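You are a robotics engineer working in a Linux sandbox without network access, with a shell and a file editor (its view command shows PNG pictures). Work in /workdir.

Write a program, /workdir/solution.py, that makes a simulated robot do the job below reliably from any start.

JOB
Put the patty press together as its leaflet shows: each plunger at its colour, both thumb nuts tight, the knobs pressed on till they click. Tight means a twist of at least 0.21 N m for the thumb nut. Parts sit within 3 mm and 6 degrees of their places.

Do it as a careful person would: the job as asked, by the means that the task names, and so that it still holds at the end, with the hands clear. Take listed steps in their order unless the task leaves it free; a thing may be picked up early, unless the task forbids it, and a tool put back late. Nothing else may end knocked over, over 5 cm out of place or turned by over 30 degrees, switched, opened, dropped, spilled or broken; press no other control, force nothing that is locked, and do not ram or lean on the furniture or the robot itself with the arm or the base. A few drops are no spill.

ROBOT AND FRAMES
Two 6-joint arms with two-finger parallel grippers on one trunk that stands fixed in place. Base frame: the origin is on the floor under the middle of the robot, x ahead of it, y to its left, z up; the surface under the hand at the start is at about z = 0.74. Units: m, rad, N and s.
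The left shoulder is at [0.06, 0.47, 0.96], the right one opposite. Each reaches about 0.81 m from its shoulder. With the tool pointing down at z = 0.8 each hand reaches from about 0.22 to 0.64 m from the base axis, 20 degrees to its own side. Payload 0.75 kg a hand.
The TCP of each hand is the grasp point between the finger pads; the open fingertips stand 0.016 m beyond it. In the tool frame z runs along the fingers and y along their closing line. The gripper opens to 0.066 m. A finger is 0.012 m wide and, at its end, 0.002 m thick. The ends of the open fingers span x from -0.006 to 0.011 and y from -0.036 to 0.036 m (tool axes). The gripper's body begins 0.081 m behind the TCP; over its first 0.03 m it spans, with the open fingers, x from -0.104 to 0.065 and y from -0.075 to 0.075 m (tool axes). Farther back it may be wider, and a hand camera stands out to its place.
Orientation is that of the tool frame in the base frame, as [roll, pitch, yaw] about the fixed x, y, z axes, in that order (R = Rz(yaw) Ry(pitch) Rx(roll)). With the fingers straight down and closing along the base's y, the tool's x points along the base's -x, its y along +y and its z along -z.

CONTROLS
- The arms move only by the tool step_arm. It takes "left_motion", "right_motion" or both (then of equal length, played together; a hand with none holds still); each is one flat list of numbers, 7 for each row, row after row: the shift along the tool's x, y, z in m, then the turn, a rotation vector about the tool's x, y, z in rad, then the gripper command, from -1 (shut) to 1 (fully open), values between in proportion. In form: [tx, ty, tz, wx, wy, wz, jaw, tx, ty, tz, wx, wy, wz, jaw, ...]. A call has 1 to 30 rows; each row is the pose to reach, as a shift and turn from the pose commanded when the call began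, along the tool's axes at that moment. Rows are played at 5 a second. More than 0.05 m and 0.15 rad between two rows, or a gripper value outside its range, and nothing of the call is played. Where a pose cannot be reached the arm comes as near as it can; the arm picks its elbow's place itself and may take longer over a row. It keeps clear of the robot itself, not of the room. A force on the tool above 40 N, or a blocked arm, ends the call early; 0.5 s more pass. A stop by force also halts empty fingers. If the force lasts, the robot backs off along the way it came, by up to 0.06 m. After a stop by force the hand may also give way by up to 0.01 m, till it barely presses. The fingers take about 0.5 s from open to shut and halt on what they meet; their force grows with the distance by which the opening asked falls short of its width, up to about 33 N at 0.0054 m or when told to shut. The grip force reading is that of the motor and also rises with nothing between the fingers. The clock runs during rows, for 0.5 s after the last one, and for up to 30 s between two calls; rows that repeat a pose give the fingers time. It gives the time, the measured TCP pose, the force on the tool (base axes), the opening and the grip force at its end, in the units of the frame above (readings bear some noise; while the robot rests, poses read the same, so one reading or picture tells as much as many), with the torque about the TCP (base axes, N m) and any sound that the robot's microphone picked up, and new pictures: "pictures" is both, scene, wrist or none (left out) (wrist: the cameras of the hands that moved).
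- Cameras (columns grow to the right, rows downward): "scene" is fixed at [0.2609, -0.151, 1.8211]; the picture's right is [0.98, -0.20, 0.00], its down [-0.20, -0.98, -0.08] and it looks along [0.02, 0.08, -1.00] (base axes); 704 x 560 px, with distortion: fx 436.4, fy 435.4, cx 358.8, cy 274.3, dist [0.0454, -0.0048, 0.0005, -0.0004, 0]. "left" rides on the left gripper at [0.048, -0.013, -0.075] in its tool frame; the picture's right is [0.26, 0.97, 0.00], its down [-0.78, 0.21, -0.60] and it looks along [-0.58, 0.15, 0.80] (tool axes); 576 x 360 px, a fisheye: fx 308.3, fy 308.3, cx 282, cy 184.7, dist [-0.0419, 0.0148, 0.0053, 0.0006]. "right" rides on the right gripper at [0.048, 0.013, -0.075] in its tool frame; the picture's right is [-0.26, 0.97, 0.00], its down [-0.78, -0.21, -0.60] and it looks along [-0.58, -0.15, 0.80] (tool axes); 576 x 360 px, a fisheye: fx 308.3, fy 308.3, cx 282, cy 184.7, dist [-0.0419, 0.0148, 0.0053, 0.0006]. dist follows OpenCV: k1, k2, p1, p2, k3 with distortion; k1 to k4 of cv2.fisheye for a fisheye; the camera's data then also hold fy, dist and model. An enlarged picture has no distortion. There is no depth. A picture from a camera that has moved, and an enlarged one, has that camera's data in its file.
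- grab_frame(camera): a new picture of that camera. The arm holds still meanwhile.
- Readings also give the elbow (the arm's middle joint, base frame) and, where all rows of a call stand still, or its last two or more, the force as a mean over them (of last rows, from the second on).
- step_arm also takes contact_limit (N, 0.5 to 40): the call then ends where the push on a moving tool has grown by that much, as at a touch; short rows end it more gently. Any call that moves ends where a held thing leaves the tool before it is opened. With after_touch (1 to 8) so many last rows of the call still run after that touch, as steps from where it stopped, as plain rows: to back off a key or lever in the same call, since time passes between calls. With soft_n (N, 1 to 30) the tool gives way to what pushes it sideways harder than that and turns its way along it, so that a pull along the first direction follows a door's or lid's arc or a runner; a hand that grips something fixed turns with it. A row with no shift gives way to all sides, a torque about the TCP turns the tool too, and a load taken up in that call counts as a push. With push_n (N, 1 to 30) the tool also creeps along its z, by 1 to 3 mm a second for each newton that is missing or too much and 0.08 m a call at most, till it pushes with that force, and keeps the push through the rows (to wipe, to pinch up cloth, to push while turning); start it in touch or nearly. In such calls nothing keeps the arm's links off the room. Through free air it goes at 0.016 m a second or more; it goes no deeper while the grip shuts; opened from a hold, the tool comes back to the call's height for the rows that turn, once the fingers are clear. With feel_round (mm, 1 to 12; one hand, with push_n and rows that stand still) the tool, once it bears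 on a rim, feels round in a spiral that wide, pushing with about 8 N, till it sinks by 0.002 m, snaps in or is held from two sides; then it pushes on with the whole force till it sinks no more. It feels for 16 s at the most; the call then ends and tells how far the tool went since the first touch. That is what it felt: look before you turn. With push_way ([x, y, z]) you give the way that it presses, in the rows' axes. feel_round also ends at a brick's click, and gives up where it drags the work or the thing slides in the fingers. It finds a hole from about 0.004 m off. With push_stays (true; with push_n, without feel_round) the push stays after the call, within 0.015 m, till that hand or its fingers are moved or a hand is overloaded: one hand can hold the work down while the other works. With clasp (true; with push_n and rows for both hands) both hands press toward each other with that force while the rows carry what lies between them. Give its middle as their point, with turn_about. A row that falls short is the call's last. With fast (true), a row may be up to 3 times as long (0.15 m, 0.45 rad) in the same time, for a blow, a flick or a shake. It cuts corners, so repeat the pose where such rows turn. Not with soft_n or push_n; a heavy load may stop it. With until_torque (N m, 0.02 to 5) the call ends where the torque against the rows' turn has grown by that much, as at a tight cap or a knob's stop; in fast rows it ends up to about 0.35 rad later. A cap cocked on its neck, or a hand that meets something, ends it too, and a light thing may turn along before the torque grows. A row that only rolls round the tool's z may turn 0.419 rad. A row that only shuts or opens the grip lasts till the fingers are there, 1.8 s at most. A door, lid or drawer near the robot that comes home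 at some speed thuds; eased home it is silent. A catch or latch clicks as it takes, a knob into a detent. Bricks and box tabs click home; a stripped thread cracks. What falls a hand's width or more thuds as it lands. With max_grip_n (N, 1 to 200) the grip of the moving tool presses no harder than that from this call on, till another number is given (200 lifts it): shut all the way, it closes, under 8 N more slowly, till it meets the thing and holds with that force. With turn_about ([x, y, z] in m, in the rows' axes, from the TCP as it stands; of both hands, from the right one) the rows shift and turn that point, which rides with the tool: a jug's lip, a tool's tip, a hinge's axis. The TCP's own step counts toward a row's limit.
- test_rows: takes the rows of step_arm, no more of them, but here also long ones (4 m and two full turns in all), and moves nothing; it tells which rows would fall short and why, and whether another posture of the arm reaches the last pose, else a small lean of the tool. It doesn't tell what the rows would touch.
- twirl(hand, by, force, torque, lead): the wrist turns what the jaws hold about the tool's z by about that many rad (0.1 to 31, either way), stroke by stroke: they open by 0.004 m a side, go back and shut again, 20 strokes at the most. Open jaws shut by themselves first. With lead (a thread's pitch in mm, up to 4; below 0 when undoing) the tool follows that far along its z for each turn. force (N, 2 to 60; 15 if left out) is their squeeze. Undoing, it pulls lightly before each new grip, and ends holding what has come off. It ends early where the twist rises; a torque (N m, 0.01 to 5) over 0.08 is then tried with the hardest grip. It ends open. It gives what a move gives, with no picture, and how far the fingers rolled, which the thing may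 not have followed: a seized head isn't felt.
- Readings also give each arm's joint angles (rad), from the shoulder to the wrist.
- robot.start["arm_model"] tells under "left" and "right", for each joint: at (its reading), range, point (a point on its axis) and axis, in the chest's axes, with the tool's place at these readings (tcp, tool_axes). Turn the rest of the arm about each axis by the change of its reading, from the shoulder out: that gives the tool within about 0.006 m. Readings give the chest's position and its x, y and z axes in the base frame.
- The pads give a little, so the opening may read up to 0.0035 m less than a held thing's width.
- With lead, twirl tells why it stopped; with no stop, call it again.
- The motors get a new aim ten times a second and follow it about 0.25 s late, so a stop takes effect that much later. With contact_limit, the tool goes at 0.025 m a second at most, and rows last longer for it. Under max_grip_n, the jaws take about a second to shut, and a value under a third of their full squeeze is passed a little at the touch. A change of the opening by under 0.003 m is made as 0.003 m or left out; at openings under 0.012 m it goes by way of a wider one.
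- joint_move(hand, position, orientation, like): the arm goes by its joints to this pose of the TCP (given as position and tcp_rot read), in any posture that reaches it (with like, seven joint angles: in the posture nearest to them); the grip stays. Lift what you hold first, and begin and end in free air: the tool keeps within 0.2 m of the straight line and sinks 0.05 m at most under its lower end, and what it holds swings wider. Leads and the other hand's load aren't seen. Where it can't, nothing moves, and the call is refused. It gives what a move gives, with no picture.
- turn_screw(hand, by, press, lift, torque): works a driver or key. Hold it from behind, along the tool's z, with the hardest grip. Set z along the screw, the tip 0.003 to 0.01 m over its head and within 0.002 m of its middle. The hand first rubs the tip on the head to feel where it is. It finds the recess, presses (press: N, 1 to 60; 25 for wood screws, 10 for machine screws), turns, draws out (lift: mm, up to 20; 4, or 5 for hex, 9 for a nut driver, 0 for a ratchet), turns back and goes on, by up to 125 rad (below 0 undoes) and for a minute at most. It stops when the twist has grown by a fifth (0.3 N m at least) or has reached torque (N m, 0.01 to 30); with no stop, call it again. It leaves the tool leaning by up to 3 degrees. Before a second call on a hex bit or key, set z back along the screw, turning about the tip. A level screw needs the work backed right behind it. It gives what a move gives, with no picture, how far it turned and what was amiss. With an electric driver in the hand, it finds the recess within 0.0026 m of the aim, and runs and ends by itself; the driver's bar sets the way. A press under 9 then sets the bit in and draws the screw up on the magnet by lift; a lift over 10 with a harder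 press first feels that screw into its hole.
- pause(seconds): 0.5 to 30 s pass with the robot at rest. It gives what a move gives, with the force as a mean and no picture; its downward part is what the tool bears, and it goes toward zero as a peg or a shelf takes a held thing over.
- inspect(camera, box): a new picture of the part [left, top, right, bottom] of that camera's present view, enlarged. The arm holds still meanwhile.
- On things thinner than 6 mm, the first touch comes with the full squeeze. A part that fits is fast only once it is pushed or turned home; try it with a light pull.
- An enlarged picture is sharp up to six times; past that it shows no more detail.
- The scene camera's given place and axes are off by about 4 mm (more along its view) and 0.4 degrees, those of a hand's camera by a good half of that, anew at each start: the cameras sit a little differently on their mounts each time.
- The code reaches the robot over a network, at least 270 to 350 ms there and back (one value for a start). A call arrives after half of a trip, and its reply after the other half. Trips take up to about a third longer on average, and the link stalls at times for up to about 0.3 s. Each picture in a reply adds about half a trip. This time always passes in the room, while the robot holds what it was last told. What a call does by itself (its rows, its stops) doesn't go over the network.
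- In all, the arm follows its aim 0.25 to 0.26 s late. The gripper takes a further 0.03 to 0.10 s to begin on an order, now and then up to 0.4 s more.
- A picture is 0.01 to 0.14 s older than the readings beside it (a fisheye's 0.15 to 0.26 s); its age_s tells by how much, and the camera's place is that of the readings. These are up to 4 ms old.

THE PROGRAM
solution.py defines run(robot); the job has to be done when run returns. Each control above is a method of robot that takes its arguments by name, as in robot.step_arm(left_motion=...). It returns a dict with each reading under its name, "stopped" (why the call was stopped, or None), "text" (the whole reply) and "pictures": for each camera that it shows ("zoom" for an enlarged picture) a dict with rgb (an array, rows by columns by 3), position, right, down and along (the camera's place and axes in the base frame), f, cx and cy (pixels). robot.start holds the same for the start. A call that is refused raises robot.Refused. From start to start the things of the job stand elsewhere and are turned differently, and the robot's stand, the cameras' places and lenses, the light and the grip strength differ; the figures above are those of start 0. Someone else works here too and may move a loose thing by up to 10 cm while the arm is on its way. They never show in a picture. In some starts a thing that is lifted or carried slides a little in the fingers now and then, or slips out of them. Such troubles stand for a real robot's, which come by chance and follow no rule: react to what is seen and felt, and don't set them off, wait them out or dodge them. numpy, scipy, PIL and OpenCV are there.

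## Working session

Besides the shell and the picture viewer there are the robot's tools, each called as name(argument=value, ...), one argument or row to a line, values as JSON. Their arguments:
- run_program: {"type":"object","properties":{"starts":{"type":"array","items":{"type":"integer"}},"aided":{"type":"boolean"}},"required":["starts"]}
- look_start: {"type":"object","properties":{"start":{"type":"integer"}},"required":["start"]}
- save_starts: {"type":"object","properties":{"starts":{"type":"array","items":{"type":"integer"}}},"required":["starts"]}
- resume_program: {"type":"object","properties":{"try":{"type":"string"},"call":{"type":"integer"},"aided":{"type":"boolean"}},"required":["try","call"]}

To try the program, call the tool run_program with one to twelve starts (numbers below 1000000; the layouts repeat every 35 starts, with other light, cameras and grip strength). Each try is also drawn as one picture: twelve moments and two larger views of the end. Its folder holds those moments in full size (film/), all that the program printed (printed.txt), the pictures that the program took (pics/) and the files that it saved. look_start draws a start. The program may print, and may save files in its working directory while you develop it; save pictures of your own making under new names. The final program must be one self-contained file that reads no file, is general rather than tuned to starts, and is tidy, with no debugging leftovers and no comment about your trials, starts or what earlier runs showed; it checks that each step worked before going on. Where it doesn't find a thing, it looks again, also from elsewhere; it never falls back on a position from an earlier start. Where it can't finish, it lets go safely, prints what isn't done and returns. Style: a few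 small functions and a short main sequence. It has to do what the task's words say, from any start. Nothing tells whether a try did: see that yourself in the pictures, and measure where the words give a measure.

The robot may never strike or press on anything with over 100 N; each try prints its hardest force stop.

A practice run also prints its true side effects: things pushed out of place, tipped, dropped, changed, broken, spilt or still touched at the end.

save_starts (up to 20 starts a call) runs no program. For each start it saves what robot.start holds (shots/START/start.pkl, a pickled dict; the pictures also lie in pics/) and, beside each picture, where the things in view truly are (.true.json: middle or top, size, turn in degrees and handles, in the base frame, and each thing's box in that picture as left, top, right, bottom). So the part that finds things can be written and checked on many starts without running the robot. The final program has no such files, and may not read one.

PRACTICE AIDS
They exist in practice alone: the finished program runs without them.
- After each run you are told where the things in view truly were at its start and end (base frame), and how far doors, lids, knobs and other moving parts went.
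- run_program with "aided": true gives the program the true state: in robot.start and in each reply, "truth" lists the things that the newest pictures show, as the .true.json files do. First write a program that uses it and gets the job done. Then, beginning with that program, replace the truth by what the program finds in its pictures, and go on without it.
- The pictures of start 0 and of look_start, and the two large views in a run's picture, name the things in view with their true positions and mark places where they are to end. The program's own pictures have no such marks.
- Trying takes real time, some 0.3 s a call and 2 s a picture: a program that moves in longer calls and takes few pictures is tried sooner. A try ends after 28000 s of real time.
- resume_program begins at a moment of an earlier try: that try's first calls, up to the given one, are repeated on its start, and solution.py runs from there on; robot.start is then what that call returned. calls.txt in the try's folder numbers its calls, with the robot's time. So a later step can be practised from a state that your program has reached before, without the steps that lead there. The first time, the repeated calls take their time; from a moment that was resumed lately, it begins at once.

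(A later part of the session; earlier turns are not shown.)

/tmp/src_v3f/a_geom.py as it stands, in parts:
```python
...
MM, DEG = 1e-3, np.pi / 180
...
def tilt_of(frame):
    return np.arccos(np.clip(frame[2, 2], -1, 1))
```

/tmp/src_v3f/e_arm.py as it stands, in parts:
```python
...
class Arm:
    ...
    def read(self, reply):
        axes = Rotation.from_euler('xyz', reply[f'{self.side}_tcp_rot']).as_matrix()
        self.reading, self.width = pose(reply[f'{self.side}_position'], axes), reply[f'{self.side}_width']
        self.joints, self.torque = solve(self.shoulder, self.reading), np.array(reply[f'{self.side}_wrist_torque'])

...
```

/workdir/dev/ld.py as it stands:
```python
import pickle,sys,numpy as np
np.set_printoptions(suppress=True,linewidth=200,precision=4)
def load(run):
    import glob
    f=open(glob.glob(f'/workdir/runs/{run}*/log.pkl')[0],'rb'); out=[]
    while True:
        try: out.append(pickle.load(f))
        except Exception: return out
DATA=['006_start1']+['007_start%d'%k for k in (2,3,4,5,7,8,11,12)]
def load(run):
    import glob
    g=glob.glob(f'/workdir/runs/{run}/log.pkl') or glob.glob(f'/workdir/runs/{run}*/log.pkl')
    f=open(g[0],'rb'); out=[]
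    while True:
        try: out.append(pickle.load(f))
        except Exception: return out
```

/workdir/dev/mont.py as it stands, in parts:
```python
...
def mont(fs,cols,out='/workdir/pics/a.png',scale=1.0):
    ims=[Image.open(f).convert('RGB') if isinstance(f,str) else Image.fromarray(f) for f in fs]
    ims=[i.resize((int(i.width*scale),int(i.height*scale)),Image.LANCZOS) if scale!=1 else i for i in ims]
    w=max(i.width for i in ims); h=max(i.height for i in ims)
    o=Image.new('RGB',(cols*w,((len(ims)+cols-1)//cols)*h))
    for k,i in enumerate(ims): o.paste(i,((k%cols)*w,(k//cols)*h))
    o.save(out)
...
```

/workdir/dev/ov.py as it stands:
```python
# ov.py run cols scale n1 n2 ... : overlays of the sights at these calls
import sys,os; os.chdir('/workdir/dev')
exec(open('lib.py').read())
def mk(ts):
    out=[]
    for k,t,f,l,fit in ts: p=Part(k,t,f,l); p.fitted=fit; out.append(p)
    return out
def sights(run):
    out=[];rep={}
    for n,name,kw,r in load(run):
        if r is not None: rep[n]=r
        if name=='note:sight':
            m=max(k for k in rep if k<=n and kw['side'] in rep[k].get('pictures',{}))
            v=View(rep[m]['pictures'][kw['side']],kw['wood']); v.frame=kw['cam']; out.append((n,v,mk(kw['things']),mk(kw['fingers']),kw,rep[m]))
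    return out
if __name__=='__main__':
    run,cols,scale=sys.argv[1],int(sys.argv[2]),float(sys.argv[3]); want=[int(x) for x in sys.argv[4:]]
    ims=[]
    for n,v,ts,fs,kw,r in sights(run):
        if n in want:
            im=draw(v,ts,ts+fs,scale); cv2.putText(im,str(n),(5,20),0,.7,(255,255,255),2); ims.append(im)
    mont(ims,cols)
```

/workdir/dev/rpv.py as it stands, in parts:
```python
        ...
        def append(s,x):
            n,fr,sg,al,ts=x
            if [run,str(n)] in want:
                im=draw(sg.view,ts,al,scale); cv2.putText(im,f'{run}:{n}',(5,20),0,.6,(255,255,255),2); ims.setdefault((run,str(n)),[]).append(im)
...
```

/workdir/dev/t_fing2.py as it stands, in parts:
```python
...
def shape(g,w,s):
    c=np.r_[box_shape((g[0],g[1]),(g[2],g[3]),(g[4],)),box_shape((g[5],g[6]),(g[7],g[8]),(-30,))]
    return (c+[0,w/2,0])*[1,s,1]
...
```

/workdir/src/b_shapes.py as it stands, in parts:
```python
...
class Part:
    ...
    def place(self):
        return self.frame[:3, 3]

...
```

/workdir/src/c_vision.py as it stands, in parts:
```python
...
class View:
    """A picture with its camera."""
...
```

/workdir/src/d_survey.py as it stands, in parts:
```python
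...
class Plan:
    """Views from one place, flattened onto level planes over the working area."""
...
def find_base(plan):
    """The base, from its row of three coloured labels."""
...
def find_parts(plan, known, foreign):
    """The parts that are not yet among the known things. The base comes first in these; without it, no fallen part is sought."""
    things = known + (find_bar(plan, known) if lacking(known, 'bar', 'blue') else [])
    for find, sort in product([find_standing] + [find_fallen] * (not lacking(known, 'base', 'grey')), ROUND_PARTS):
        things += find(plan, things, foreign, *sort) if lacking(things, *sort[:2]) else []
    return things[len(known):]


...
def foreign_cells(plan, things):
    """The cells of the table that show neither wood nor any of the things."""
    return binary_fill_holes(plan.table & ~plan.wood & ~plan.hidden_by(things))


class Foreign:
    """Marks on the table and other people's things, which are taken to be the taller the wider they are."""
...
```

run_program(
  starts=[189,190,191,192,193,194],
)

```text
start 189: the program ran to its end; ended at 2506 s after 970 calls; force stops 0; side effects: none; picture: runs/036_start189/film.png
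truly, at the start (base frame, m): ejector disc middle [0.445, 0.377, 0.747], turned 23.0 degrees; mould ring middle [0.386, 0.24, 0.761], turned 58.0 degrees; red plunger middle [0.468, -0.153, 0.792], turned -83.0 degrees; ejector disc middle [0.475, 0.23, 0.747], turned -104.0 degrees; mould ring middle [0.652, 0.228, 0.761], turned -88.0 degrees; yellow plunger middle [0.374, -0.199, 0.792], turned -106.0 degrees; ejector disc middle [0.648, 0.097, 0.747], turned 123.0 degrees; mould ring middle [0.554, 0.295, 0.761], turned 80.0 degrees; green plunger middle [0.655, -0.049, 0.792], turned 33.0 degrees; bridge bar middle [0.41, 0.048, 0.746], turned -94.0 degrees; spacer tube middle [0.342, 0.007, 0.767], turned -146.0 degrees; spacer tube middle [0.35, -0.04, 0.767], turned 164.0 degrees; red plunger knob middle [0.323, -0.271, 0.753], turned 7.0 degrees; yellow plunger knob middle [0.522, -0.286, 0.753], turned -91.0 degrees; green plunger knob middle [0.689, -0.243, 0.753], turned -65.0 degrees; thumb nut middle [0.333, 0.06, 0.747], turned -80.0 degrees
truly, at the end (base frame, m): mould ring middle [0.522, 0.025, 0.775], turned 34.0 degrees; red plunger middle [0.521, 0.092, 0.821], turned -73.0 degrees; mould ring middle [0.521, -0.04, 0.775], turned -112.0 degrees; yellow plunger middle [0.522, 0.024, 0.821], turned -82.0 degrees; mould ring middle [0.521, 0.091, 0.775], turned 62.0 degrees; green plunger middle [0.522, -0.04, 0.821], turned 1.0 degrees; bridge bar middle [0.521, 0.025, 0.815], turned -90.0 degrees; spacer tube middle [0.52, 0.142, 0.781], turned -125.0 degrees; spacer tube middle [0.52, -0.093, 0.781], turned 146.0 degrees; red plunger knob middle [0.521, 0.092, 0.876], turned 48.0 degrees; yellow plunger knob middle [0.522, 0.024, 0.876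], turned -95.0 degrees; green plunger knob middle [0.522, -0.04, 0.876], turned -41.0 degrees; thumb nut middle [0.521, 0.143, 0.828], turned -72.0 degrees; thumb nut middle [0.52, -0.093, 0.828], turned -10.0 degrees; ketchup sample middle [0.405, 0.535, 0.76], turned -90.0 degrees; burger sauce sample middle [0.405, 0.453, 0.76], turned -90.0 degrees
Looking again: the disc is not where it was.
The patty press is put together.

start 190: the program ran to its end; ended at 2594 s after 999 calls; force stops 0; side effects: none; picture: runs/036_start190/film.png
truly, at the start (base frame, m): ejector disc middle [0.456, 0.329, 0.747], turned -23.0 degrees; mould ring middle [0.338, 0.343, 0.761], turned 175.0 degrees; red plunger middle [0.602, -0.04, 0.792], turned -1.0 degrees; ejector disc middle [0.319, 0.18, 0.747], turned -104.0 degrees; mould ring middle [0.59, 0.131, 0.761], turned 71.0 degrees; yellow plunger middle [0.284, -0.166, 0.792], turned 39.0 degrees; ejector disc middle [0.682, 0.277, 0.747], turned 85.0 degrees; mould ring middle [0.542, 0.299, 0.761], turned 7.0 degrees; green plunger middle [0.568, -0.107, 0.792], turned -79.0 degrees; bridge bar middle [0.386, 0.078, 0.746], turned -92.0 degrees; spacer tube middle [0.376, 0.259, 0.767], turned -26.0 degrees; spacer tube middle [0.284, -0.064, 0.767], turned -113.0 degrees; red plunger knob middle [0.465, -0.162, 0.753], turned -137.0 degrees; yellow plunger knob middle [0.495, -0.243, 0.753], turned 55.0 degrees; green plunger knob middle [0.646, -0.163, 0.753], turned 123.0 degrees; thumb nut middle [0.319, 0.055, 0.747], turned -31.0 degrees
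truly, at the end (base frame, m): mould ring middle [0.47, 0.074, 0.775], turned 163.0 degrees; red plunger middle [0.47, 0.14, 0.821], turned 51.0 degrees; mould ring middle [0.468, 0.009, 0.775], turned 55.0 degrees; yellow plunger middle [0.47, 0.075, 0.821], turned 64.0 degrees; mould ring middle [0.47, 0.139, 0.775], turned -15.0 degrees; green plunger middle [0.468, 0.009, 0.821], turned -65.0 degrees; bridge bar middle [0.469, 0.075, 0.815], turned -90.0 degrees; spacer tube middle [0.47, 0.192, 0.781], turned -26.0 degrees; spacer tube middle [0.468, -0.044, 0.781], turned -129.0 degrees; red plunger knob middle [0.47, 0.14, 0.876], turned -102.0 degrees; yellow plunger knob middle [0.47, 0.075, 0.876], turned 109.0 degrees; green plunger knob middle [0.468, 0.009, 0.876], turned 147.0 degrees; thumb nut middle [0.47, 0.192, 0.828], turned -31.0 degrees; thumb nut middle [0.469, -0.044, 0.828], turned 1.0 degrees; ketchup sample middle [0.355, 0.585, 0.76], turned -90.0 degrees; burger sauce sample middle [0.355, 0.503, 0.76], turned -90.0 degrees
Looking again: stopped in row 5 (left hand): the held thing left the tool; the commanded pose is now the measured one.
The patty press is put together.

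start 191: the program ran to its end; ended at 2286 s after 857 calls; force stops 0; side effects: none; picture: runs/036_start191/film.png
truly, at the start (base frame, m): ejector disc middle [0.295, 0.326, 0.747], turned 139.0 degrees; mould ring middle [0.339, 0.203, 0.761], turned 94.0 degrees; red plunger middle [0.43, -0.248, 0.792], turned 15.0 degrees; ejector disc middle [0.415, 0.32, 0.747], turned -131.0 degrees; mould ring middle [0.42, 0.223, 0.761], turned -72.0 degrees; yellow plunger middle [0.293, -0.227, 0.792], turned -91.0 degrees; ejector disc middle [0.639, 0.259, 0.747], turned 82.0 degrees; mould ring middle [0.62, 0.04, 0.761], turned 92.0 degrees; green plunger middle [0.553, -0.271, 0.792], turned -141.0 degrees; bridge bar middle [0.361, 0.005, 0.746], turned -88.0 degrees; spacer tube middle [0.584, -0.186, 0.767], turned 74.0 degrees; spacer tube middle [0.517, 0.218, 0.767], turned -15.0 degrees; red plunger knob middle [0.338, -0.32, 0.753], turned 163.0 degrees; yellow plunger knob middle [0.447, -0.328, 0.753], turned 95.0 degrees; green plunger knob middle [0.628, -0.338, 0.753], turned 162.0 degrees; thumb nut middle [0.26, 0.044, 0.747], turned 138.0 degrees
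truly, at the end (base frame, m): mould ring middle [0.471, -0.024, 0.775], turned 47.0 degrees; red plunger middle [0.471, 0.041, 0.821], turned 13.0 degrees; mould ring middle [0.471, 0.042, 0.775], turned -76.0 degrees; yellow plunger middle [0.471, -0.024, 0.821], turned -90.0 degrees; mould ring middle [0.471, -0.091, 0.775], turned 75.0 degrees; green plunger middle [0.471, -0.09, 0.821], turned -120.0 degrees; bridge bar middle [0.47, -0.025, 0.815], turned -90.0 degrees; spacer tube middle [0.469, -0.143, 0.781], turned 81.0 degrees; spacer tube middle [0.47, 0.093, 0.781], turned -28.0 degrees; red plunger knob middle [0.471, 0.041, 0.876], turned -123.0 degrees; yellow plunger knob middle [0.471, -0.024, 0.876], turned 126.0 degrees; green plunger knob middle [0.471, -0.09, 0.876], turned -168.0 degrees; thumb nut middle [0.47, 0.093, 0.828], turned -132.0 degrees; thumb nut middle [0.47, -0.143, 0.828], turned 133.0 degrees; ketchup sample middle [0.355, 0.485, 0.76], turned -90.0 degrees; barbecue sauce sample middle [0.443, 0.485, 0.76], turned -90.0 degrees
The patty press is put together.

start 192: the program ran to its end; ended at 839 s after 188 calls; force stops 0; side effects: none; picture: runs/036_start192/film.png
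truly, at the start (base frame, m): ejector disc middle [0.291, 0.314, 0.747], turned 65.0 degrees; mould ring middle [0.325, 0.194, 0.761], turned 105.0 degrees; red plunger middle [0.473, -0.221, 0.792], turned -109.0 degrees; ejector disc middle [0.421, 0.308, 0.747], turned -151.0 degrees; mould ring middle [0.667, 0.311, 0.761], turned 18.0 degrees; yellow plunger middle [0.352, -0.248, 0.792], turned 86.0 degrees; ejector disc middle [0.596, -0.049, 0.747], turned -44.0 degrees; mould ring middle [0.515, 0.313, 0.761], turned -101.0 degrees; green plunger middle [0.623, -0.145, 0.792], turned 1.0 degrees; bridge bar middle [0.374, -0.018, 0.746], turned -93.0 degrees; spacer tube middle [0.614, 0.146, 0.767], turned -46.0 degrees; spacer tube middle [0.354, -0.313, 0.767], turned 58.0 degrees; red plunger knob middle [0.292, -0.324, 0.753], turned -167.0 degrees; yellow plunger knob middle [0.434, -0.325, 0.753], turned -47.0 degrees; green plunger knob middle [0.498, -0.345, 0.753], turned -157.0 degrees; thumb nut middle [0.292, 0.079, 0.747], turned -38.0 degrees
truly, at the end (base frame, m): ejector disc middle [0.291, 0.314, 0.747], turned 65.0 degrees; mould ring middle [0.325, 0.194, 0.761], turned 105.0 degrees; red plunger middle [0.473, -0.221, 0.792], turned -109.0 degrees; ejector disc middle [0.421, 0.308, 0.747], turned -151.0 degrees; mould ring middle [0.667, 0.311, 0.761], turned 18.0 degrees; yellow plunger middle [0.352, -0.248, 0.792], turned 86.0 degrees; ejector disc middle [0.648, -0.085, 0.747], turned -50.0 degrees; mould ring middle [0.515, 0.313, 0.761], turned -101.0 degrees; green plunger middle [0.623, -0.145, 0.792], turned 1.0 degrees; bridge bar middle [0.374, -0.018, 0.746], turned -93.0 degrees; spacer tube middle [0.614, 0.146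, 0.767], turned -46.0 degrees; spacer tube middle [0.354, -0.313, 0.767], turned 58.0 degrees; red plunger knob middle [0.292, -0.324, 0.753], turned -167.0 degrees; yellow plunger knob middle [0.434, -0.325, 0.753], turned -47.0 degrees; green plunger knob middle [0.498, -0.345, 0.753], turned -157.0 degrees; thumb nut middle [0.292, 0.079, 0.747], turned -38.0 degrees
Looking again: the disc is not where it was.
Looking again: a disc is missing.
Looking again: a disc is missing.
Looking again: a disc is missing.
Looking again: a disc is missing.
Looking again: a disc is missing.
Looking again: a disc is missing.
Not done: not every disc could be fitted; no ring is on; no plunger is on; no spacer is on; no bar is on; no nut is on; no knob is on.

start 193: the program ran to its end; ended at 2302 s after 846 calls; force stops 0; side effects: none; picture: runs/036_start193/film.png
truly, at the start (base frame, m): ejector disc middle [0.408, 0.441, 0.747], turned 48.0 degrees; mould ring middle [0.305, 0.276, 0.761], turned 166.0 degrees; red plunger middle [0.426, -0.062, 0.792], turned -107.0 degrees; ejector disc middle [0.309, 0.362, 0.747], turned -93.0 degrees; mould ring middle [0.609, 0.262, 0.761], turned -176.0 degrees; yellow plunger middle [0.325, -0.051, 0.792], turned -75.0 degrees; ejector disc middle [0.483, 0.332, 0.747], turned 87.0 degrees; mould ring middle [0.615, 0.149, 0.761], turned -118.0 degrees; green plunger middle [0.509, -0.061, 0.792], turned -59.0 degrees; bridge bar middle [0.384, 0.144, 0.746], turned -90.0 degrees; spacer tube middle [0.612, 0.355, 0.767], turned 70.0 degrees; spacer tube middle [0.605, -0.143, 0.767], turned 138.0 degrees; red plunger knob middle [0.297, -0.179, 0.753], turned -114.0 degrees; yellow plunger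 knob middle [0.379, -0.17, 0.753], turned -171.0 degrees; green plunger knob middle [0.437, -0.199, 0.753], turned -76.0 degrees; thumb nut middle [0.294, 0.145, 0.747], turned 153.0 degrees
truly, at the end (base frame, m): mould ring middle [0.471, 0.19, 0.775], turned 166.0 degrees; red plunger middle [0.472, 0.189, 0.821], turned -85.0 degrees; mould ring middle [0.471, 0.124, 0.775], turned 165.0 degrees; yellow plunger middle [0.471, 0.124, 0.821], turned -51.0 degrees; mould ring middle [0.47, 0.058, 0.775], turned -133.0 degrees; green plunger middle [0.47, 0.059, 0.821], turned -59.0 degrees; bridge bar middle [0.471, 0.124, 0.815], turned -90.0 degrees; red plunger knob middle [0.472, 0.189, 0.876], turned -77.0 degrees; yellow plunger knob middle [0.471, 0.124, 0.876], turned -137.0 degrees; green plunger knob middle [0.47, 0.059, 0.876], turned -28.0 degrees; thumb nut middle [0.47, 0.242, 0.828], turned 164.0 degrees; thumb nut middle [0.471, 0.006, 0.828], turned 57.0 degrees; ketchup sample middle [0.355, 0.635, 0.76], turned -90.0 degrees; burger sauce sample middle [0.355, 0.553, 0.76], turned -90.0 degrees; barbecue sauce sample middle [0.443, 0.635, 0.76], turned -90.0 degrees; relish sample middle [0.443, 0.553, 0.76], turned -90.0 degrees
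The patty press is put together.

start 194: the program ran to its end; ended at 2204 s after 808 calls; force stops 0; side effects: none; picture: runs/036_start194/film.png
truly, at the start (base frame, m): ejector disc middle [0.397, 0.329, 0.747], turned 23.0 degrees; mould ring middle [0.305, 0.179, 0.761], turned -155.0 degrees; red plunger middle [0.495, -0.209, 0.792], turned -151.0 degrees; ejector disc middle [0.392, 0.233, 0.747], turned -61.0 degrees; mould ring middle [0.605, -0.046, 0.761], turned -84.0 degrees; yellow plunger middle [0.403, -0.21, 0.792], turned 72.0 degrees; ejector disc middle [0.582, 0.089, 0.747], turned -76.0 degrees; mould ring middle [0.517, 0.223, 0.761], turned -84.0 degrees; green plunger middle [0.622, -0.135, 0.792], turned 95.0 degrees; bridge bar middle [0.37, -0.019, 0.746], turned -95.0 degrees; spacer tube middle [0.384, 0.161, 0.767], turned -152.0 degrees; spacer tube middle [0.565, -0.132, 0.767], turned -149.0 degrees; red plunger knob middle [0.34, -0.295, 0.753], turned -56.0 degrees; yellow plunger knob middle [0.459, -0.305, 0.753], turned 79.0 degrees; green plunger knob middle [0.647, -0.214, 0.753], turned 138.0 degrees; thumb nut middle [0.296, 0.074, 0.747], turned -105.0 degrees
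truly, at the end (base frame, m): mould ring middle [0.471, -0.026, 0.775], turned -159.0 degrees; red plunger middle [0.47, 0.041, 0.821], turned -132.0 degrees; mould ring middle [0.47, -0.091, 0.775], turned -141.0 degrees; yellow plunger middle [0.471, -0.026, 0.821], turned 82.0 degrees; mould ring middle [0.471, 0.041, 0.775], turned -104.0 degrees; green plunger middle [0.471, -0.091, 0.821], turned 106.0 degrees; bridge bar middle [0.47, -0.025, 0.815], turned -90.0 degrees; spacer tube middle [0.47, 0.093, 0.781], turned -151.0 degrees; spacer tube middle [0.469, -0.144, 0.781], turned -146.0 degrees; red plunger knob middle [0.47, 0.041, 0.876], turned 11.0 degrees; yellow plunger knob middle [0.471, -0.026, 0.876], turned 103.0 degrees; green plunger knob middle [0.471, -0.091, 0.876], turned 155.0 degrees; thumb nut middle [0.47, 0.093, 0.828], turned -101.0 degrees; thumb nut middle [0.469, -0.143, 0.828], turned 88.0 degrees; ketchup sample middle [0.355, 0.485, 0.76], turned -90.0 degrees; white plug middle [0.451, -0.594, 0.747], turned -90.0 degrees
The patty press is put together.
```

```bash
cd /workdir; ls runs/036_start192/pics | head -80 | tr '\n' ' '; head -50 runs/036_start192/calls.txt | tr '\n' ';'
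```

```text
000_left.json 000_left.png 000_right.json 000_right.png 000_scene.json 000_scene.png 004_scene.json 004_scene.png 005_zoom.json 005_zoom.png 006_zoom.json 006_zoom.png 007_zoom.json 007_zoom.png 008_zoom.json 008_zoom.png 009_zoom.json 009_zoom.png 010_zoom.json 010_zoom.png 011_zoom.json 011_zoom.png 012_zoom.json 012_zoom.png 013_left.json 013_left.png 015_left.json 015_left.png 017_left.json 017_left.png 019_left.json 019_left.png 020_left.json 020_left.png 022_left.json 022_left.png 025_right.json 025_right.png 027_right.json 027_right.png 028_right.json 028_right.png 030_right.json 030_right.png 037_scene.json 037_scene.png 038_zoom.json 038_zoom.png 039_zoom.json 039_zoom.png 040_zoom.json 040_zoom.png 041_zoom.json 041_zoom.png 042_zoom.json 042_zoom.png 043_zoom.json 043_zoom.png 044_zoom.json 044_zoom.png 045_zoom.json 045_zoom.png 048_left.json 048_left.png 049_left.json 049_left.png 051_left.json 051_left.png 052_left.json 052_left.png 055_left.json 055_left.png 057_left.json 057_left.png 060_right.json 060_right.png 061_right.json 061_right.png 063_right.json 063_right.png 1 2.5 s joint_move;2 5.5 s joint_move;3 5.9 s grab_frame;4 6.5 s inspect;5 7.1 s inspect;6 7.6 s inspect;7 8.2 s inspect;8 8.8 s inspect;9 9.4 s inspect;10 10.0 s inspect;11 10.6 s inspect;12 43.1 s step_arm;13 48.5 s step_arm;14 54.0 s step_arm;15 58.9 s step_arm;16 63.5 s step_arm;17 68.0 s step_arm;18 74.0 s step_arm;19 80.1 s step_arm;20 84.0 s step_arm;21 89.0 s step_arm;22 96.7 s step_arm;23 98.7 s step_arm;24 101.5 s step_arm;25 106.0 s step_arm;26 110.4 s step_arm;27 110.8 s grab_frame;28 111.4 s inspect;29 112.0 s inspect;30 112.5 s inspect;31 113.1 s inspect;32 113.7 s inspect;33 114.2 s inspect;34 114.8 s inspect;35 115.4 s inspect;36 139.0 s step_arm;37 143.0 s step_arm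;38 148.6 s step_arm;39 154.8 s step_arm;40 161.5 s step_arm;41 167.0 s step_arm;42 170.5 s step_arm;43 178.8 s step_arm;44 186.3 s step_arm;45 192.0 s step_arm;46 196.2 s step_arm;47 201.8 s step_arm;48 206.2 s step_arm;49 210.7 s step_arm;50 215.2 s step_arm;
```

View /workdir/runs/036_start192/film.png

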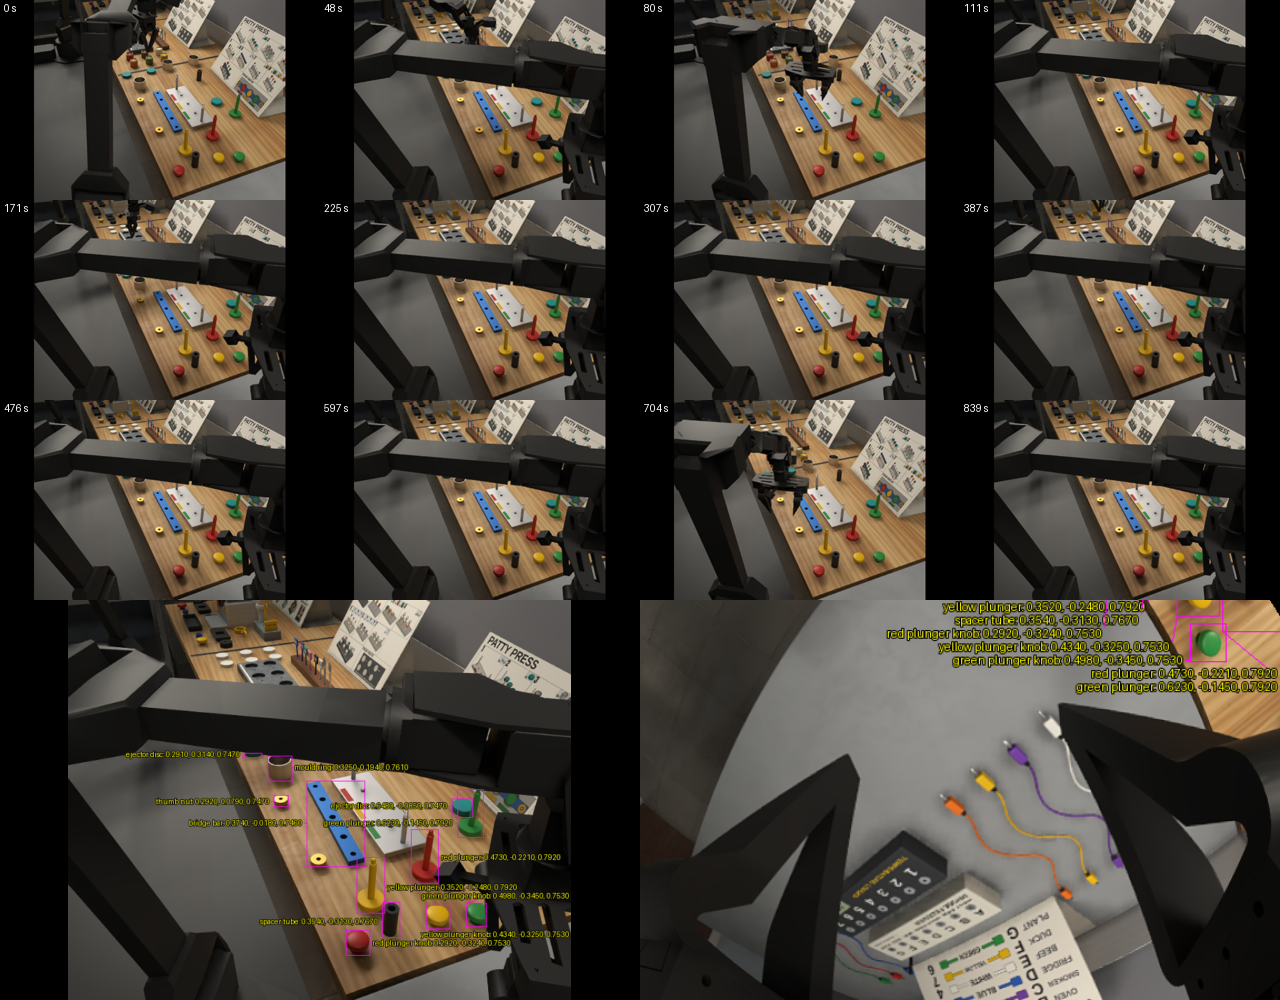

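```bash
cd /workdir; cat runs/036_start192/pics/037_scene.json; echo; cat runs/036_start192/pics/048_left.json; echo; ls runs/036_start192/pics/*.png | wc -l; ls runs/036_start192/pics/*.png | xargs -n1 basename | tr '\n' ' '; cat dev/lib.py; cat dev/mont.py; cat dev/t_surv2.py
```

```text
{"position": [0.0705, -0.7617, 1.3864], "right": [0.9344, -0.3563, 0.0], "down": [-0.2092, -0.5487, -0.8095], "along": [0.2884, 0.7563, -0.5872], "f": 687.6, "cx": 358.8, "cy": 274.3, "fy": 686.2, "dist": [0.0454, -0.0048, 0.0005, -0.0004, 0], "model": "radial", "age_s": 0.098}
{"position": [0.271, 0.2016, 1.0058], "right": [0.6195, 0.785, -0.0014], "down": [0.5503, -0.433, 0.714], "along": [0.5598, -0.4431, -0.7002], "f": 308.3, "cx": 282.0, "cy": 184.7, "fy": 308.3, "dist": [-0.0419, 0.0148, 0.0053, 0.0006], "model": "fisheye", "age_s": 0.204}
148
000_left.png 000_right.png 000_scene.png 004_scene.png 005_zoom.png 006_zoom.png 007_zoom.png 008_zoom.png 009_zoom.png 010_zoom.png 011_zoom.png 012_zoom.png 013_left.png 015_left.png 017_left.png 019_left.png 020_left.png 022_left.png 025_right.png 027_right.png 028_right.png 030_right.png 037_scene.png 038_zoom.png 039_zoom.png 040_zoom.png 041_zoom.png 042_zoom.png 043_zoom.png 044_zoom.png 045_zoom.png 048_left.png 049_left.png 051_left.png 052_left.png 055_left.png 057_left.png 060_right.png 061_right.png 063_right.png 064_right.png 065_right.png 067_right.png 072_scene.png 073_zoom.png 074_zoom.png 075_zoom.png 076_zoom.png 077_zoom.png 078_zoom.png 079_zoom.png 080_zoom.png 083_left.png 084_left.png 085_left.png 087_left.png 089_left.png 091_left.png 094_right.png 095_right.png 096_right.png 098_right.png 099_right.png 100_right.png 105_scene.png 106_zoom.png 107_zoom.png 108_zoom.png 109_zoom.png 110_zoom.png 111_zoom.png 112_zoom.png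 113_zoom.png 116_left.png 117_left.png 118_left.png 119_left.png 122_left.png 123_left.png 126_right.png 127_right.png 128_right.png 129_right.png 130_right.png 132_right.png 136_scene.png 137_zoom.png 138_zoom.png 139_zoom.png 140_zoom.png 141_zoom.png 142_zoom.png 143_zoom.png 144_zoom.png 147_left.png 148_left.png 149_left.png 150_left.png 153_left.png 154_left.png 156_right.png 157_right.png 159_right.png 160_right.png 161_right.png 162_right.png 167_scene.png 168_zoom.png 169_zoom.png 170_zoom.png 171_zoom.png 172_zoom.png 173_zoom.png 174_zoom.png 175_zoom.png 177_left.png 179_left.png 180_left.png 181_left.png 183_left.png 184_left.png 187_right.png 188_right.png 189_right.png 190_right.png 191_right.png 192_right.png 197_scene.png 198_zoom.png 199_zoom.png 200_zoom.png 201_zoom.png 202_zoom.png 203_zoom.png 204_zoom.png 205_zoom.png 207_left.png 208_left.png 210_left.png 211_left.png 213_left.png 214_left.png 216_right.png 218_right.png 219_right.png 220_right.png 221_right.png 222_right.png import glob
DEBUG=False
for _f in sorted(glob.glob('/workdir/src/[a-y]_*.py')): exec(compile(open(_f).read(),_f,'exec'))
from ld import load,DATA
from mont import mont
def draw(view,parts,things,scale=1,motion=np.eye(4),reach=2):
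    img=cv2.resize(view.lens['rgb'],None,fx=scale,fy=scale,interpolation=cv2.INTER_CUBIC).copy()
    e=Edges(view,parts,things)
    if len(e.points):
        px,_=e.in_picture(view,motion); f,n,s=e.search(view,motion,reach)
        for p,q,w in zip(px,f,s):
            c=(0,255,0) if w>.5 and norm(p-q)<1.5 else (255,0,255)
            cv2.circle(img,tuple(int(round(((x+.5)*scale-.5)*16)) for x in p),14,c,-1,cv2.LINE_AA,4)
    return img
def survey_of(L):
    V=[View(r['pictures']['zoom']) for n,name,kw,r in L if name=='inspect' and kw['camera']=='scene'][:5]
    plan=Plan(V,(.2,-.5),(.8,.6)); s,base=find_base(V,plan)
    return V,base,find_loose(V,plan,[base]),s
def wrist_pics(L,h=None):
    out=[];last=None
    for n,name,kw,r in L:
        if r is None: continue
        if 'left_position' in r: last=r
        for c,p in r.get('pictures',{}).items():
            cam=kw['camera'] if c=='zoom' else c
            if cam!='scene' and (h is None or cam==h): out.append((cam,p,last,n))
    return out
def log(*a): pass
def note(*a): pass
def truth_of(*a): return ''
def scatter(P,xl,yl,title='',size=560,lines=()):
    im=np.full((size,size,3),255,np.uint8); f=lambda x,y:(int((x-xl[0])/(xl[1]-xl[0])*size),int(size-(y-yl[0])/(yl[1]-yl[0])*size))
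    for lim,ax in((xl,0),(yl,1)):
        st=10**np.floor(np.log10((lim[1]-lim[0])/3)); st*=5 if (lim[1]-lim[0])/st>16 else 1
        for v in np.arange(np.ceil(lim[0]/st)*st,lim[1],st):
            a,b=(f(v,yl[0]),f(v,yl[1])) if ax==0 else (f(xl[0],v),f(xl[1],v))
            cv2.line(im,a,b,(120,)*3 if abs(v)<1e-9 else (220,)*3,1); cv2.putText(im,'%g'%round(v,6),(a[0]+2,a[1]-3),0,.4,(0,0,0),1)
    for a,b in lines: cv2.line(im,f(*a),f(*b),(0,0,0),1)
    for p in P:
        k=int(p[2]) if len(p)>2 else 0; c=cv2.cvtColor(np.uint8([[[k*47%180,255,140+k*53%100]]]),cv2.COLOR_HSV2RGB)[0,0]
        cv2.circle(im,f(p[0],p[1]),2,tuple(int(x) for x in c),-1)
    cv2.putText(im,title,(40,20),0,.6,(0,0,0),2); cv2.rectangle(im,(0,0),(size-1,size-1),(0,0,0)); return im
import sys,glob
from PIL import Image
def mont(fs,cols,out='/workdir/pics/a.png',scale=1.0):
    ims=[Image.open(f).convert('RGB') if isinstance(f,str) else Image.fromarray(f) for f in fs]
    ims=[i.resize((int(i.width*scale),int(i.height*scale)),Image.LANCZOS) if scale!=1 else i for i in ims]
    w=max(i.width for i in ims); h=max(i.height for i in ims)
    o=Image.new('RGB',(cols*w,((len(ims)+cols-1)//cols)*h))
    for k,i in enumerate(ims): o.paste(i,((k%cols)*w,(k//cols)*h))
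    o.save(out)
if __name__=='__main__':
    mont(sys.argv[3:],int(sys.argv[1]),scale=float(sys.argv[2]))
# find_parts on the logged surveys (/tmp/surv.pkl) against the truth
exec(open('ov.py').read().split("if __name__")[0])
import pickle,time
S=pickle.load(open(os.environ.get('SURV','/tmp/surv.pkl'),'rb'))
def case(s):
    plan=Plan([View(p,s['wood']) for p in s['V']]); ts=mk(s['things']); known=[ts[0]]+[t for t in ts[1:] if t.fitted]
    sh=Plan.xy.shape[:2]; fo=Foreign(np.zeros(sh,bool) if s['cells'] is None else np.unpackbits(s['cells'])[:sh[0]*sh[1]].reshape(sh)>0)
    f=[x for x in S if x['run']==s['run']][0]
    fo=Foreign(np.zeros(sh,bool) if f is s else foreign_cells(Plan([View(p,f['wood']) for p in f['V']]),mk(f['things'])))
    return plan,known,fo
def check(s,verbose=False):
    plan,known,fo=case(s); t0=time.time(); P=find_parts(plan,known,fo); dt=time.time()-t0
    T=[t for t in s['truth'] if not any(k.kind==t['kind'] and norm(k.middle-t['centre'])<.025 for k in known)]
    if not T: return
    pairs=[(min(P,key=lambda p:norm(p.middle-t['centre'])+(p.kind!=t['kind'])),t) for t in T]
    d=np.array([p.middle-t['centre'] for p,t in pairs]); off=np.median(d,0)*(1,1,0); out=[]
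    for (p,t),e in zip(pairs,d):
        a,b=tilt_of(p.frame)/DEG,t['tilt']
        if p.kind in('ring','spacer'): a,b=min(a,180-a),min(b,180-b)
        bad=norm(e-off)>.007 or abs(a-b)>6 or p.kind!=t['kind']
        q=Fit(plan.views,[p],known+P,p.place.copy(),[0]*6,(2,)).quality
        if bad or b>3 or q<.8: out.append(f"{'BAD ' if bad else ''}{t['kind']} {b:.0f}>{a:.0f} e{norm(e-off)*1e3:.0f} q{q:.2f}")
    print(s['run'],s['n'],len(known)-1+len(P),f'{dt:.0f}s','; '.join(out),flush=True)
if __name__=='__main__':
    if ':' in sys.argv[1]:
        DEBUG=True; r,n=sys.argv[1].split(':'); check([s for s in S if s['run']==r and s['n']==int(n)][0])
    else:
        for s in S[int(sys.argv[1])::2]: check(s)
```

```bash
cd /workdir/dev; export OMP_NUM_THREADS=1; cat > t_pics.py <<'E'
exec(open('lib.py').read())
import json,sys
from PIL import Image
def pic(run,name):
    d=json.load(open(f'/workdir/runs/{run}/pics/{name}.json')); d['rgb']=np.array(Image.open(f'/workdir/runs/{run}/pics/{name}.png').convert('RGB')); return d
def plan_of(run,n):
    whole=View(pic(run,f'{n:03d}_scene')); V=[]
    while glob.glob(f'/workdir/runs/{run}/pics/{n+1:03d}_zoom.png'): n+=1; V.append(View(pic(run,f'{n:03d}_zoom'),whole.wood))
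    return Plan(V)
if __name__=='__main__':
    run=sys.argv[1]; ims=[]
    for n in map(int,sys.argv[2:]):
        plan=plan_of(run,n); base=find_base(plan); fo=Foreign(np.zeros(Plan.xy.shape[:2],bool))
        DEBUG=True
        P=find_parts(plan,[base] if base else [],fo)
        print(n,base and base.place,[(str(p),p.place[:2].round(3).tolist(),round(tilt_of(p.frame)/DEG)) for p in P])
        rgb=(plan.levels[0]/1.4*255).clip(0,255).astype(np.uint8)[::-1,::-1]
        ims+= [rgb,(np.dstack([plan.table,plan.wood,foreign_cells(plan,[base]+P)])*255).astype(np.uint8)[::-1,::-1]]
    mont(ims,2,scale=.8)
E
python t_pics.py 036_start192 4 37
```

```text
disc teal [(0.98, 0.69), (0.01, 0.25)]
ring grey [(0.54, 0.48)]
spacer dark [(0.95, 0.5), (0.16, 0.31), (0.18, 0.23), (0.09, 0.22), (0.05, 0.21), (0.04, 0.26)]
plunger red [(0.62, 0.75), (0.14, 0.52)]
plunger yellow [(0.99, 0.67), (0.07, 0.65), (0.08, 0.32), (0.08, 0.28), (0.04, 0.15)]
plunger green [(0.91, 0.65), (0.18, 0.54), (0.04, 0.15)]
knob red [(0.84, 0.79), (0.26, 0.39), (0.14, 0.18)]
knob yellow [(0.99, 0.65), (0.21, 0.47), (0.1, 0.37)]
knob green [(0.7, 0.59), (0.19, 0.5), (0.19, 0.24), (0.1, 0.25)]
nut brass [(0.96, 0.76), (0.92, 0.72), (0.16, 0.25)]
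disc teal [(0.01, 0.25)]
ring grey [(0.54, 0.48)]
    ring 24 0.54 0 [0.321 0.191 0.761]
    ring 27 0.54 0 [0.321 0.191 0.761]
    ring -12 0.48 4 [0.315 0.176 0.769]
    ring -14 0.48 6 [0.315 0.174 0.769]
    ring -27 0.45 6 [0.315 0.173 0.77 ]
    ring -14 0.47 5 [0.315 0.173 0.77 ]
    ring -2 0.5 4 [0.317 0.175 0.769]
    ring 2 0.5 3 [0.317 0.175 0.769]
    ring 5 0.51 3 [0.318 0.176 0.769]
    ring 31 0.56 2 [0.319 0.178 0.769]
    ring 4 0.51 3 [0.319 0.176 0.77 ]
    ring 3 0.51 5 [0.321 0.18  0.77 ]
    ring -11 0.48 6 [0.322 0.182 0.769]
    ring -30 0.45 8 [0.323 0.184 0.769]
    ring -18 0.47 2 [0.317 0.18  0.768]
    ring 2 0.5 2 [0.317 0.179 0.768]
spacer dark [(0.16, 0.31), (0.18, 0.23), (0.09, 0.22)]
plunger red [(0.62, 0.75)]
    plunger 92 0.62 0 [ 0.472 -0.222  0.792]
knob green [(0.7, 0.59), (0.19, 0.5), (0.19, 0.24), (0.1, 0.25)]
    knob 41 0.72 0 [ 0.498 -0.345  0.753]
    knob 41 0.71 0 [ 0.498 -0.345  0.753]
    knob -4 0.48 65 [ 0.493 -0.345  0.756]
    knob -4 0.48 65 [ 0.498 -0.347  0.756]
    knob 24 0.62 65 [ 0.499 -0.347  0.756]
    knob 18 0.59 65 [ 0.5   -0.346  0.756]
    knob 9 0.55 65 [ 0.5   -0.345  0.756]
    knob 0 0.5 65 [ 0.499 -0.344  0.756]
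    knob 2 0.51 65 [ 0.498 -0.344  0.756]
    knob 24 0.62 65 [ 0.497 -0.343  0.756]
    knob 4 0.52 65 [ 0.497 -0.344  0.756]
    knob 7 0.54 65 [ 0.495 -0.346  0.756]
    knob 22 0.59 90 [ 0.495 -0.348  0.758]
    knob 7 0.53 90 [ 0.496 -0.348  0.758]
    knob 12 0.56 90 [ 0.497 -0.347  0.758]
    knob -7 0.46 90 [ 0.496 -0.346  0.758]
4 [ 0.4673 -0.026   0.74  ] [('bar', [0.371, -0.02], 0), ('disc', [0.594, -0.049], 0), ('spacer', [0.353, -0.315], 0), ('yellow plunger', [0.35, -0.25], 0), ('green plunger', [0.622, -0.145], 0), ('red knob', [0.291, -0.327], 0), ('yellow knob', [0.433, -0.326], 0), ('nut', [0.299, -0.13], 0), ('nut', [0.288, 0.076], 0), ('ring', [0.321, 0.191], 0), ('red plunger', [0.472, -0.222], 0), ('green knob', [0.498, -0.345], 0)]
disc teal [(0.77, 0.57), (0.07, 0.63)]
ring grey [(0.87, 0.82), (0.07, 0.2)]
spacer dark [(0.95, 0.51), (0.19, 0.3), (0.17, 0.22), (0.09, 0.21)]
plunger red [(0.6, 0.78), (0.14, 0.53)]
plunger yellow [(0.99, 0.68), (0.07, 0.65), (0.08, 0.31), (0.07, 0.27), (0.04, 0.15)]
plunger green [(0.98, 0.65), (0.13, 0.59)]
knob red [(0.84, 0.79), (0.25, 0.4), (0.19, 0.17), (0.14, 0.19)]
knob yellow [(0.99, 0.65), (0.21, 0.47), (0.09, 0.37)]
knob green [(1.0, 0.72), (0.15, 0.5), (0.1, 0.26)]
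nut brass [(0.95, 0.76), (0.91, 0.72), (0.16, 0.25)]
disc teal [(0.99, 0.57), (0.07, 0.63)]
    disc 136 1.0 0 [ 0.647 -0.084  0.747]
    disc 136 1.0 0 [ 0.647 -0.084  0.747]
    disc 8 0.53 90 [ 0.625 -0.106  0.763]
    disc 6 0.52 90 [ 0.628 -0.105  0.763]
    disc -1 0.5 90 [ 0.629 -0.108  0.763]
    disc 11 0.54 90 [ 0.628 -0.106  0.763]
    disc 15 0.56 90 [ 0.628 -0.107  0.763]
    disc 86 0.73 180 [ 0.647 -0.084  0.747]
    disc 125 0.99 2 [ 0.64  -0.092  0.755]
    disc 127 0.98 1 [ 0.64  -0.092  0.755]
    disc 129 1.0 1 [ 0.64  -0.093  0.755]
    disc 123 1.0 1 [ 0.64  -0.093  0.756]
    disc 121 0.98 2 [ 0.641 -0.091  0.754]
    disc 129 0.99 2 [ 0.641 -0.091  0.754]
    disc 132 0.99 2 [ 0.641 -0.091  0.754]
    disc 131 0.99 2 [ 0.641 -0.091  0.754]
    disc 129 0.98 3 [ 0.641 -0.091  0.754]
    disc 131 0.99 4 [ 0.641 -0.091  0.754]
    disc 132 0.98 4 [ 0.641 -0.091  0.754]
    disc 131 0.99 5 [ 0.642 -0.09   0.754]
    disc 139 0.99 4 [ 0.642 -0.09   0.754]
    disc 141 1.0 3 [ 0.642 -0.09   0.754]
    disc 120 0.99 2 [ 0.641 -0.092  0.755]
    disc 119 0.99 1 [ 0.641 -0.092  0.755]
    disc 123 1.0 2 [ 0.641 -0.092  0.755]
    disc 107 0.94 5 [ 0.641 -0.093  0.755]
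    disc 99 0.9 6 [ 0.641 -0.092  0.754]
    disc 111 0.96 6 [ 0.641 -0.092  0.754]
    disc 109 0.94 5 [ 0.641 -0.092  0.754]
    disc 110 0.94 5 [ 0.641 -0.092  0.754]
    disc 127 0.98 3 [ 0.641 -0.092  0.754]
    disc 125 0.98 3 [ 0.64  -0.092  0.755]
    disc 9 0.53 0 [0.287 0.31  0.747]
    disc -15 0.45 180 [0.287 0.31  0.747]
    disc -6 0.48 6 [0.284 0.298 0.754]
    disc -7 0.47 7 [0.283 0.297 0.754]
    disc -11 0.46 7 [0.284 0.296 0.755]
ring grey [(0.07, 0.2)]
spacer dark [(0.19, 0.3), (0.17, 0.22), (0.09, 0.21)]
plunger red [(0.6, 0.78)]
    plunger 79 0.6 0 [ 0.472 -0.222  0.792]
37 [ 0.4673 -0.026   0.74  ] [('bar', [0.371, -0.02], 0), ('ring', [0.321, 0.191], 0), ('spacer', [0.353, -0.315], 0), ('yellow plunger', [0.35, -0.25], 0), ('green plunger', [0.622, -0.145], 0), ('red knob', [0.291, -0.327], 0), ('yellow knob', [0.433, -0.326], 0), ('green knob', [0.498, -0.345], 0), ('nut', [0.299, -0.13], 0), ('nut', [0.288, 0.076], 0), ('disc', [0.647, -0.084], 0), ('disc', [0.633, -0.1], 90), ('red plunger', [0.472, -0.222], 0)]
```

View /workdir/pics/a.png

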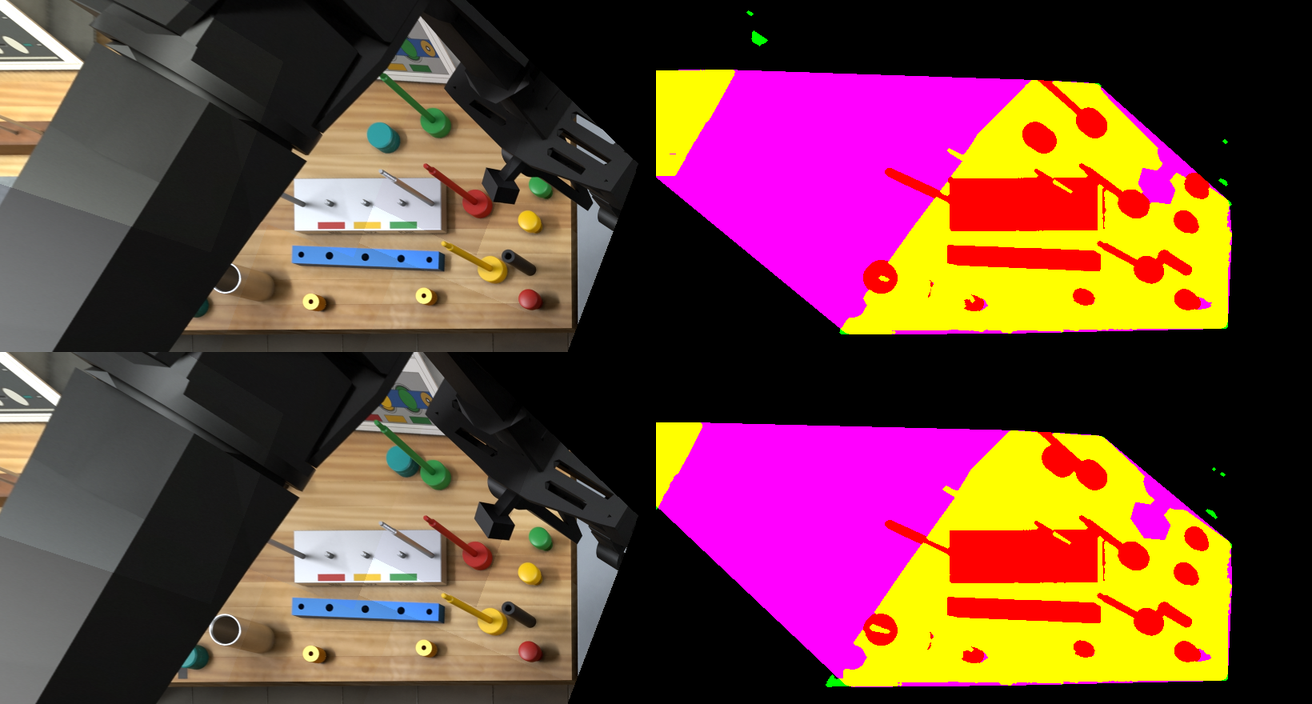

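save_starts(
  starts=[210,211,212,213,214,215,216,217,218,219,220,221,222,223,224,225,226,227,228,229],
)

```text
shots/210: start.pkl, pics/000_scene.true.json, pics/000_right.true.json, pics/000_left.true.json
shots/211: start.pkl, pics/000_scene.true.json, pics/000_right.true.json, pics/000_left.true.json
shots/212: start.pkl, pics/000_scene.true.json, pics/000_right.true.json, pics/000_left.true.json
shots/213: start.pkl, pics/000_scene.true.json, pics/000_right.true.json, pics/000_left.true.json
shots/214: start.pkl, pics/000_scene.true.json, pics/000_right.true.json, pics/000_left.true.json
shots/215: start.pkl, pics/000_scene.true.json, pics/000_right.true.json, pics/000_left.true.json
shots/216: start.pkl, pics/000_scene.true.json, pics/000_right.true.json, pics/000_left.true.json
shots/217: start.pkl, pics/000_scene.true.json, pics/000_right.true.json, pics/000_left.true.json
shots/218: start.pkl, pics/000_scene.true.json, pics/000_right.true.json, pics/000_left.true.json
shots/219: start.pkl, pics/000_scene.true.json, pics/000_right.true.json, pics/000_left.true.json
shots/220: start.pkl, pics/000_scene.true.json, pics/000_right.true.json, pics/000_left.true.json
shots/221: start.pkl, pics/000_scene.true.json, pics/000_right.true.json, pics/000_left.true.json
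shots/222: start.pkl, pics/000_scene.true.json, pics/000_right.true.json, pics/000_left.true.json
shots/223: start.pkl, pics/000_scene.true.json, pics/000_right.true.json, pics/000_left.true.json
shots/224: start.pkl, pics/000_scene.true.json, pics/000_right.true.json, pics/000_left.true.json
shots/225: start.pkl, pics/000_scene.true.json, pics/000_right.true.json, pics/000_left.true.json
shots/226: start.pkl, pics/000_scene.true.json, pics/000_right.true.json, pics/000_left.true.json
shots/227: start.pkl, pics/000_scene.true.json, pics/000_right.true.json, pics/000_left.true.json
shots/228: start.pkl, pics/000_scene.true.json, pics/000_right.true.json, pics/000_left.true.json
shots/229: start.pkl, pics/000_scene.true.json, pics/000_right.true.json, pics/000_left.true.json
```

save_starts(
  starts=[245,246,247,248,249,250,251,252,253,254,255,256,257,258,259,260,261,262,263,264],
)

```text
shots/245: start.pkl, pics/000_scene.true.json, pics/000_right.true.json, pics/000_left.true.json
shots/246: start.pkl, pics/000_scene.true.json, pics/000_right.true.json, pics/000_left.true.json
shots/247: start.pkl, pics/000_scene.true.json, pics/000_right.true.json, pics/000_left.true.json
shots/248: start.pkl, pics/000_scene.true.json, pics/000_right.true.json, pics/000_left.true.json
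shots/249: start.pkl, pics/000_scene.true.json, pics/000_right.true.json, pics/000_left.true.json
shots/250: start.pkl, pics/000_scene.true.json, pics/000_right.true.json, pics/000_left.true.json
shots/251: start.pkl, pics/000_scene.true.json, pics/000_right.true.json, pics/000_left.true.json
shots/252: start.pkl, pics/000_scene.true.json, pics/000_right.true.json, pics/000_left.true.json
shots/253: start.pkl, pics/000_scene.true.json, pics/000_right.true.json, pics/000_left.true.json
shots/254: start.pkl, pics/000_scene.true.json, pics/000_right.true.json, pics/000_left.true.json
shots/255: start.pkl, pics/000_scene.true.json, pics/000_right.true.json, pics/000_left.true.json
shots/256: start.pkl, pics/000_scene.true.json, pics/000_right.true.json, pics/000_left.true.json
shots/257: start.pkl, pics/000_scene.true.json, pics/000_right.true.json, pics/000_left.true.json
shots/258: start.pkl, pics/000_scene.true.json, pics/000_right.true.json, pics/000_left.true.json
shots/259: start.pkl, pics/000_scene.true.json, pics/000_right.true.json, pics/000_left.true.json
shots/260: start.pkl, pics/000_scene.true.json, pics/000_right.true.json, pics/000_left.true.json
shots/261: start.pkl, pics/000_scene.true.json, pics/000_right.true.json, pics/000_left.true.json
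shots/262: start.pkl, pics/000_scene.true.json, pics/000_right.true.json, pics/000_left.true.json
shots/263: start.pkl, pics/000_scene.true.json, pics/000_right.true.json, pics/000_left.true.json
shots/264: start.pkl, pics/000_scene.true.json, pics/000_right.true.json, pics/000_left.true.json
```

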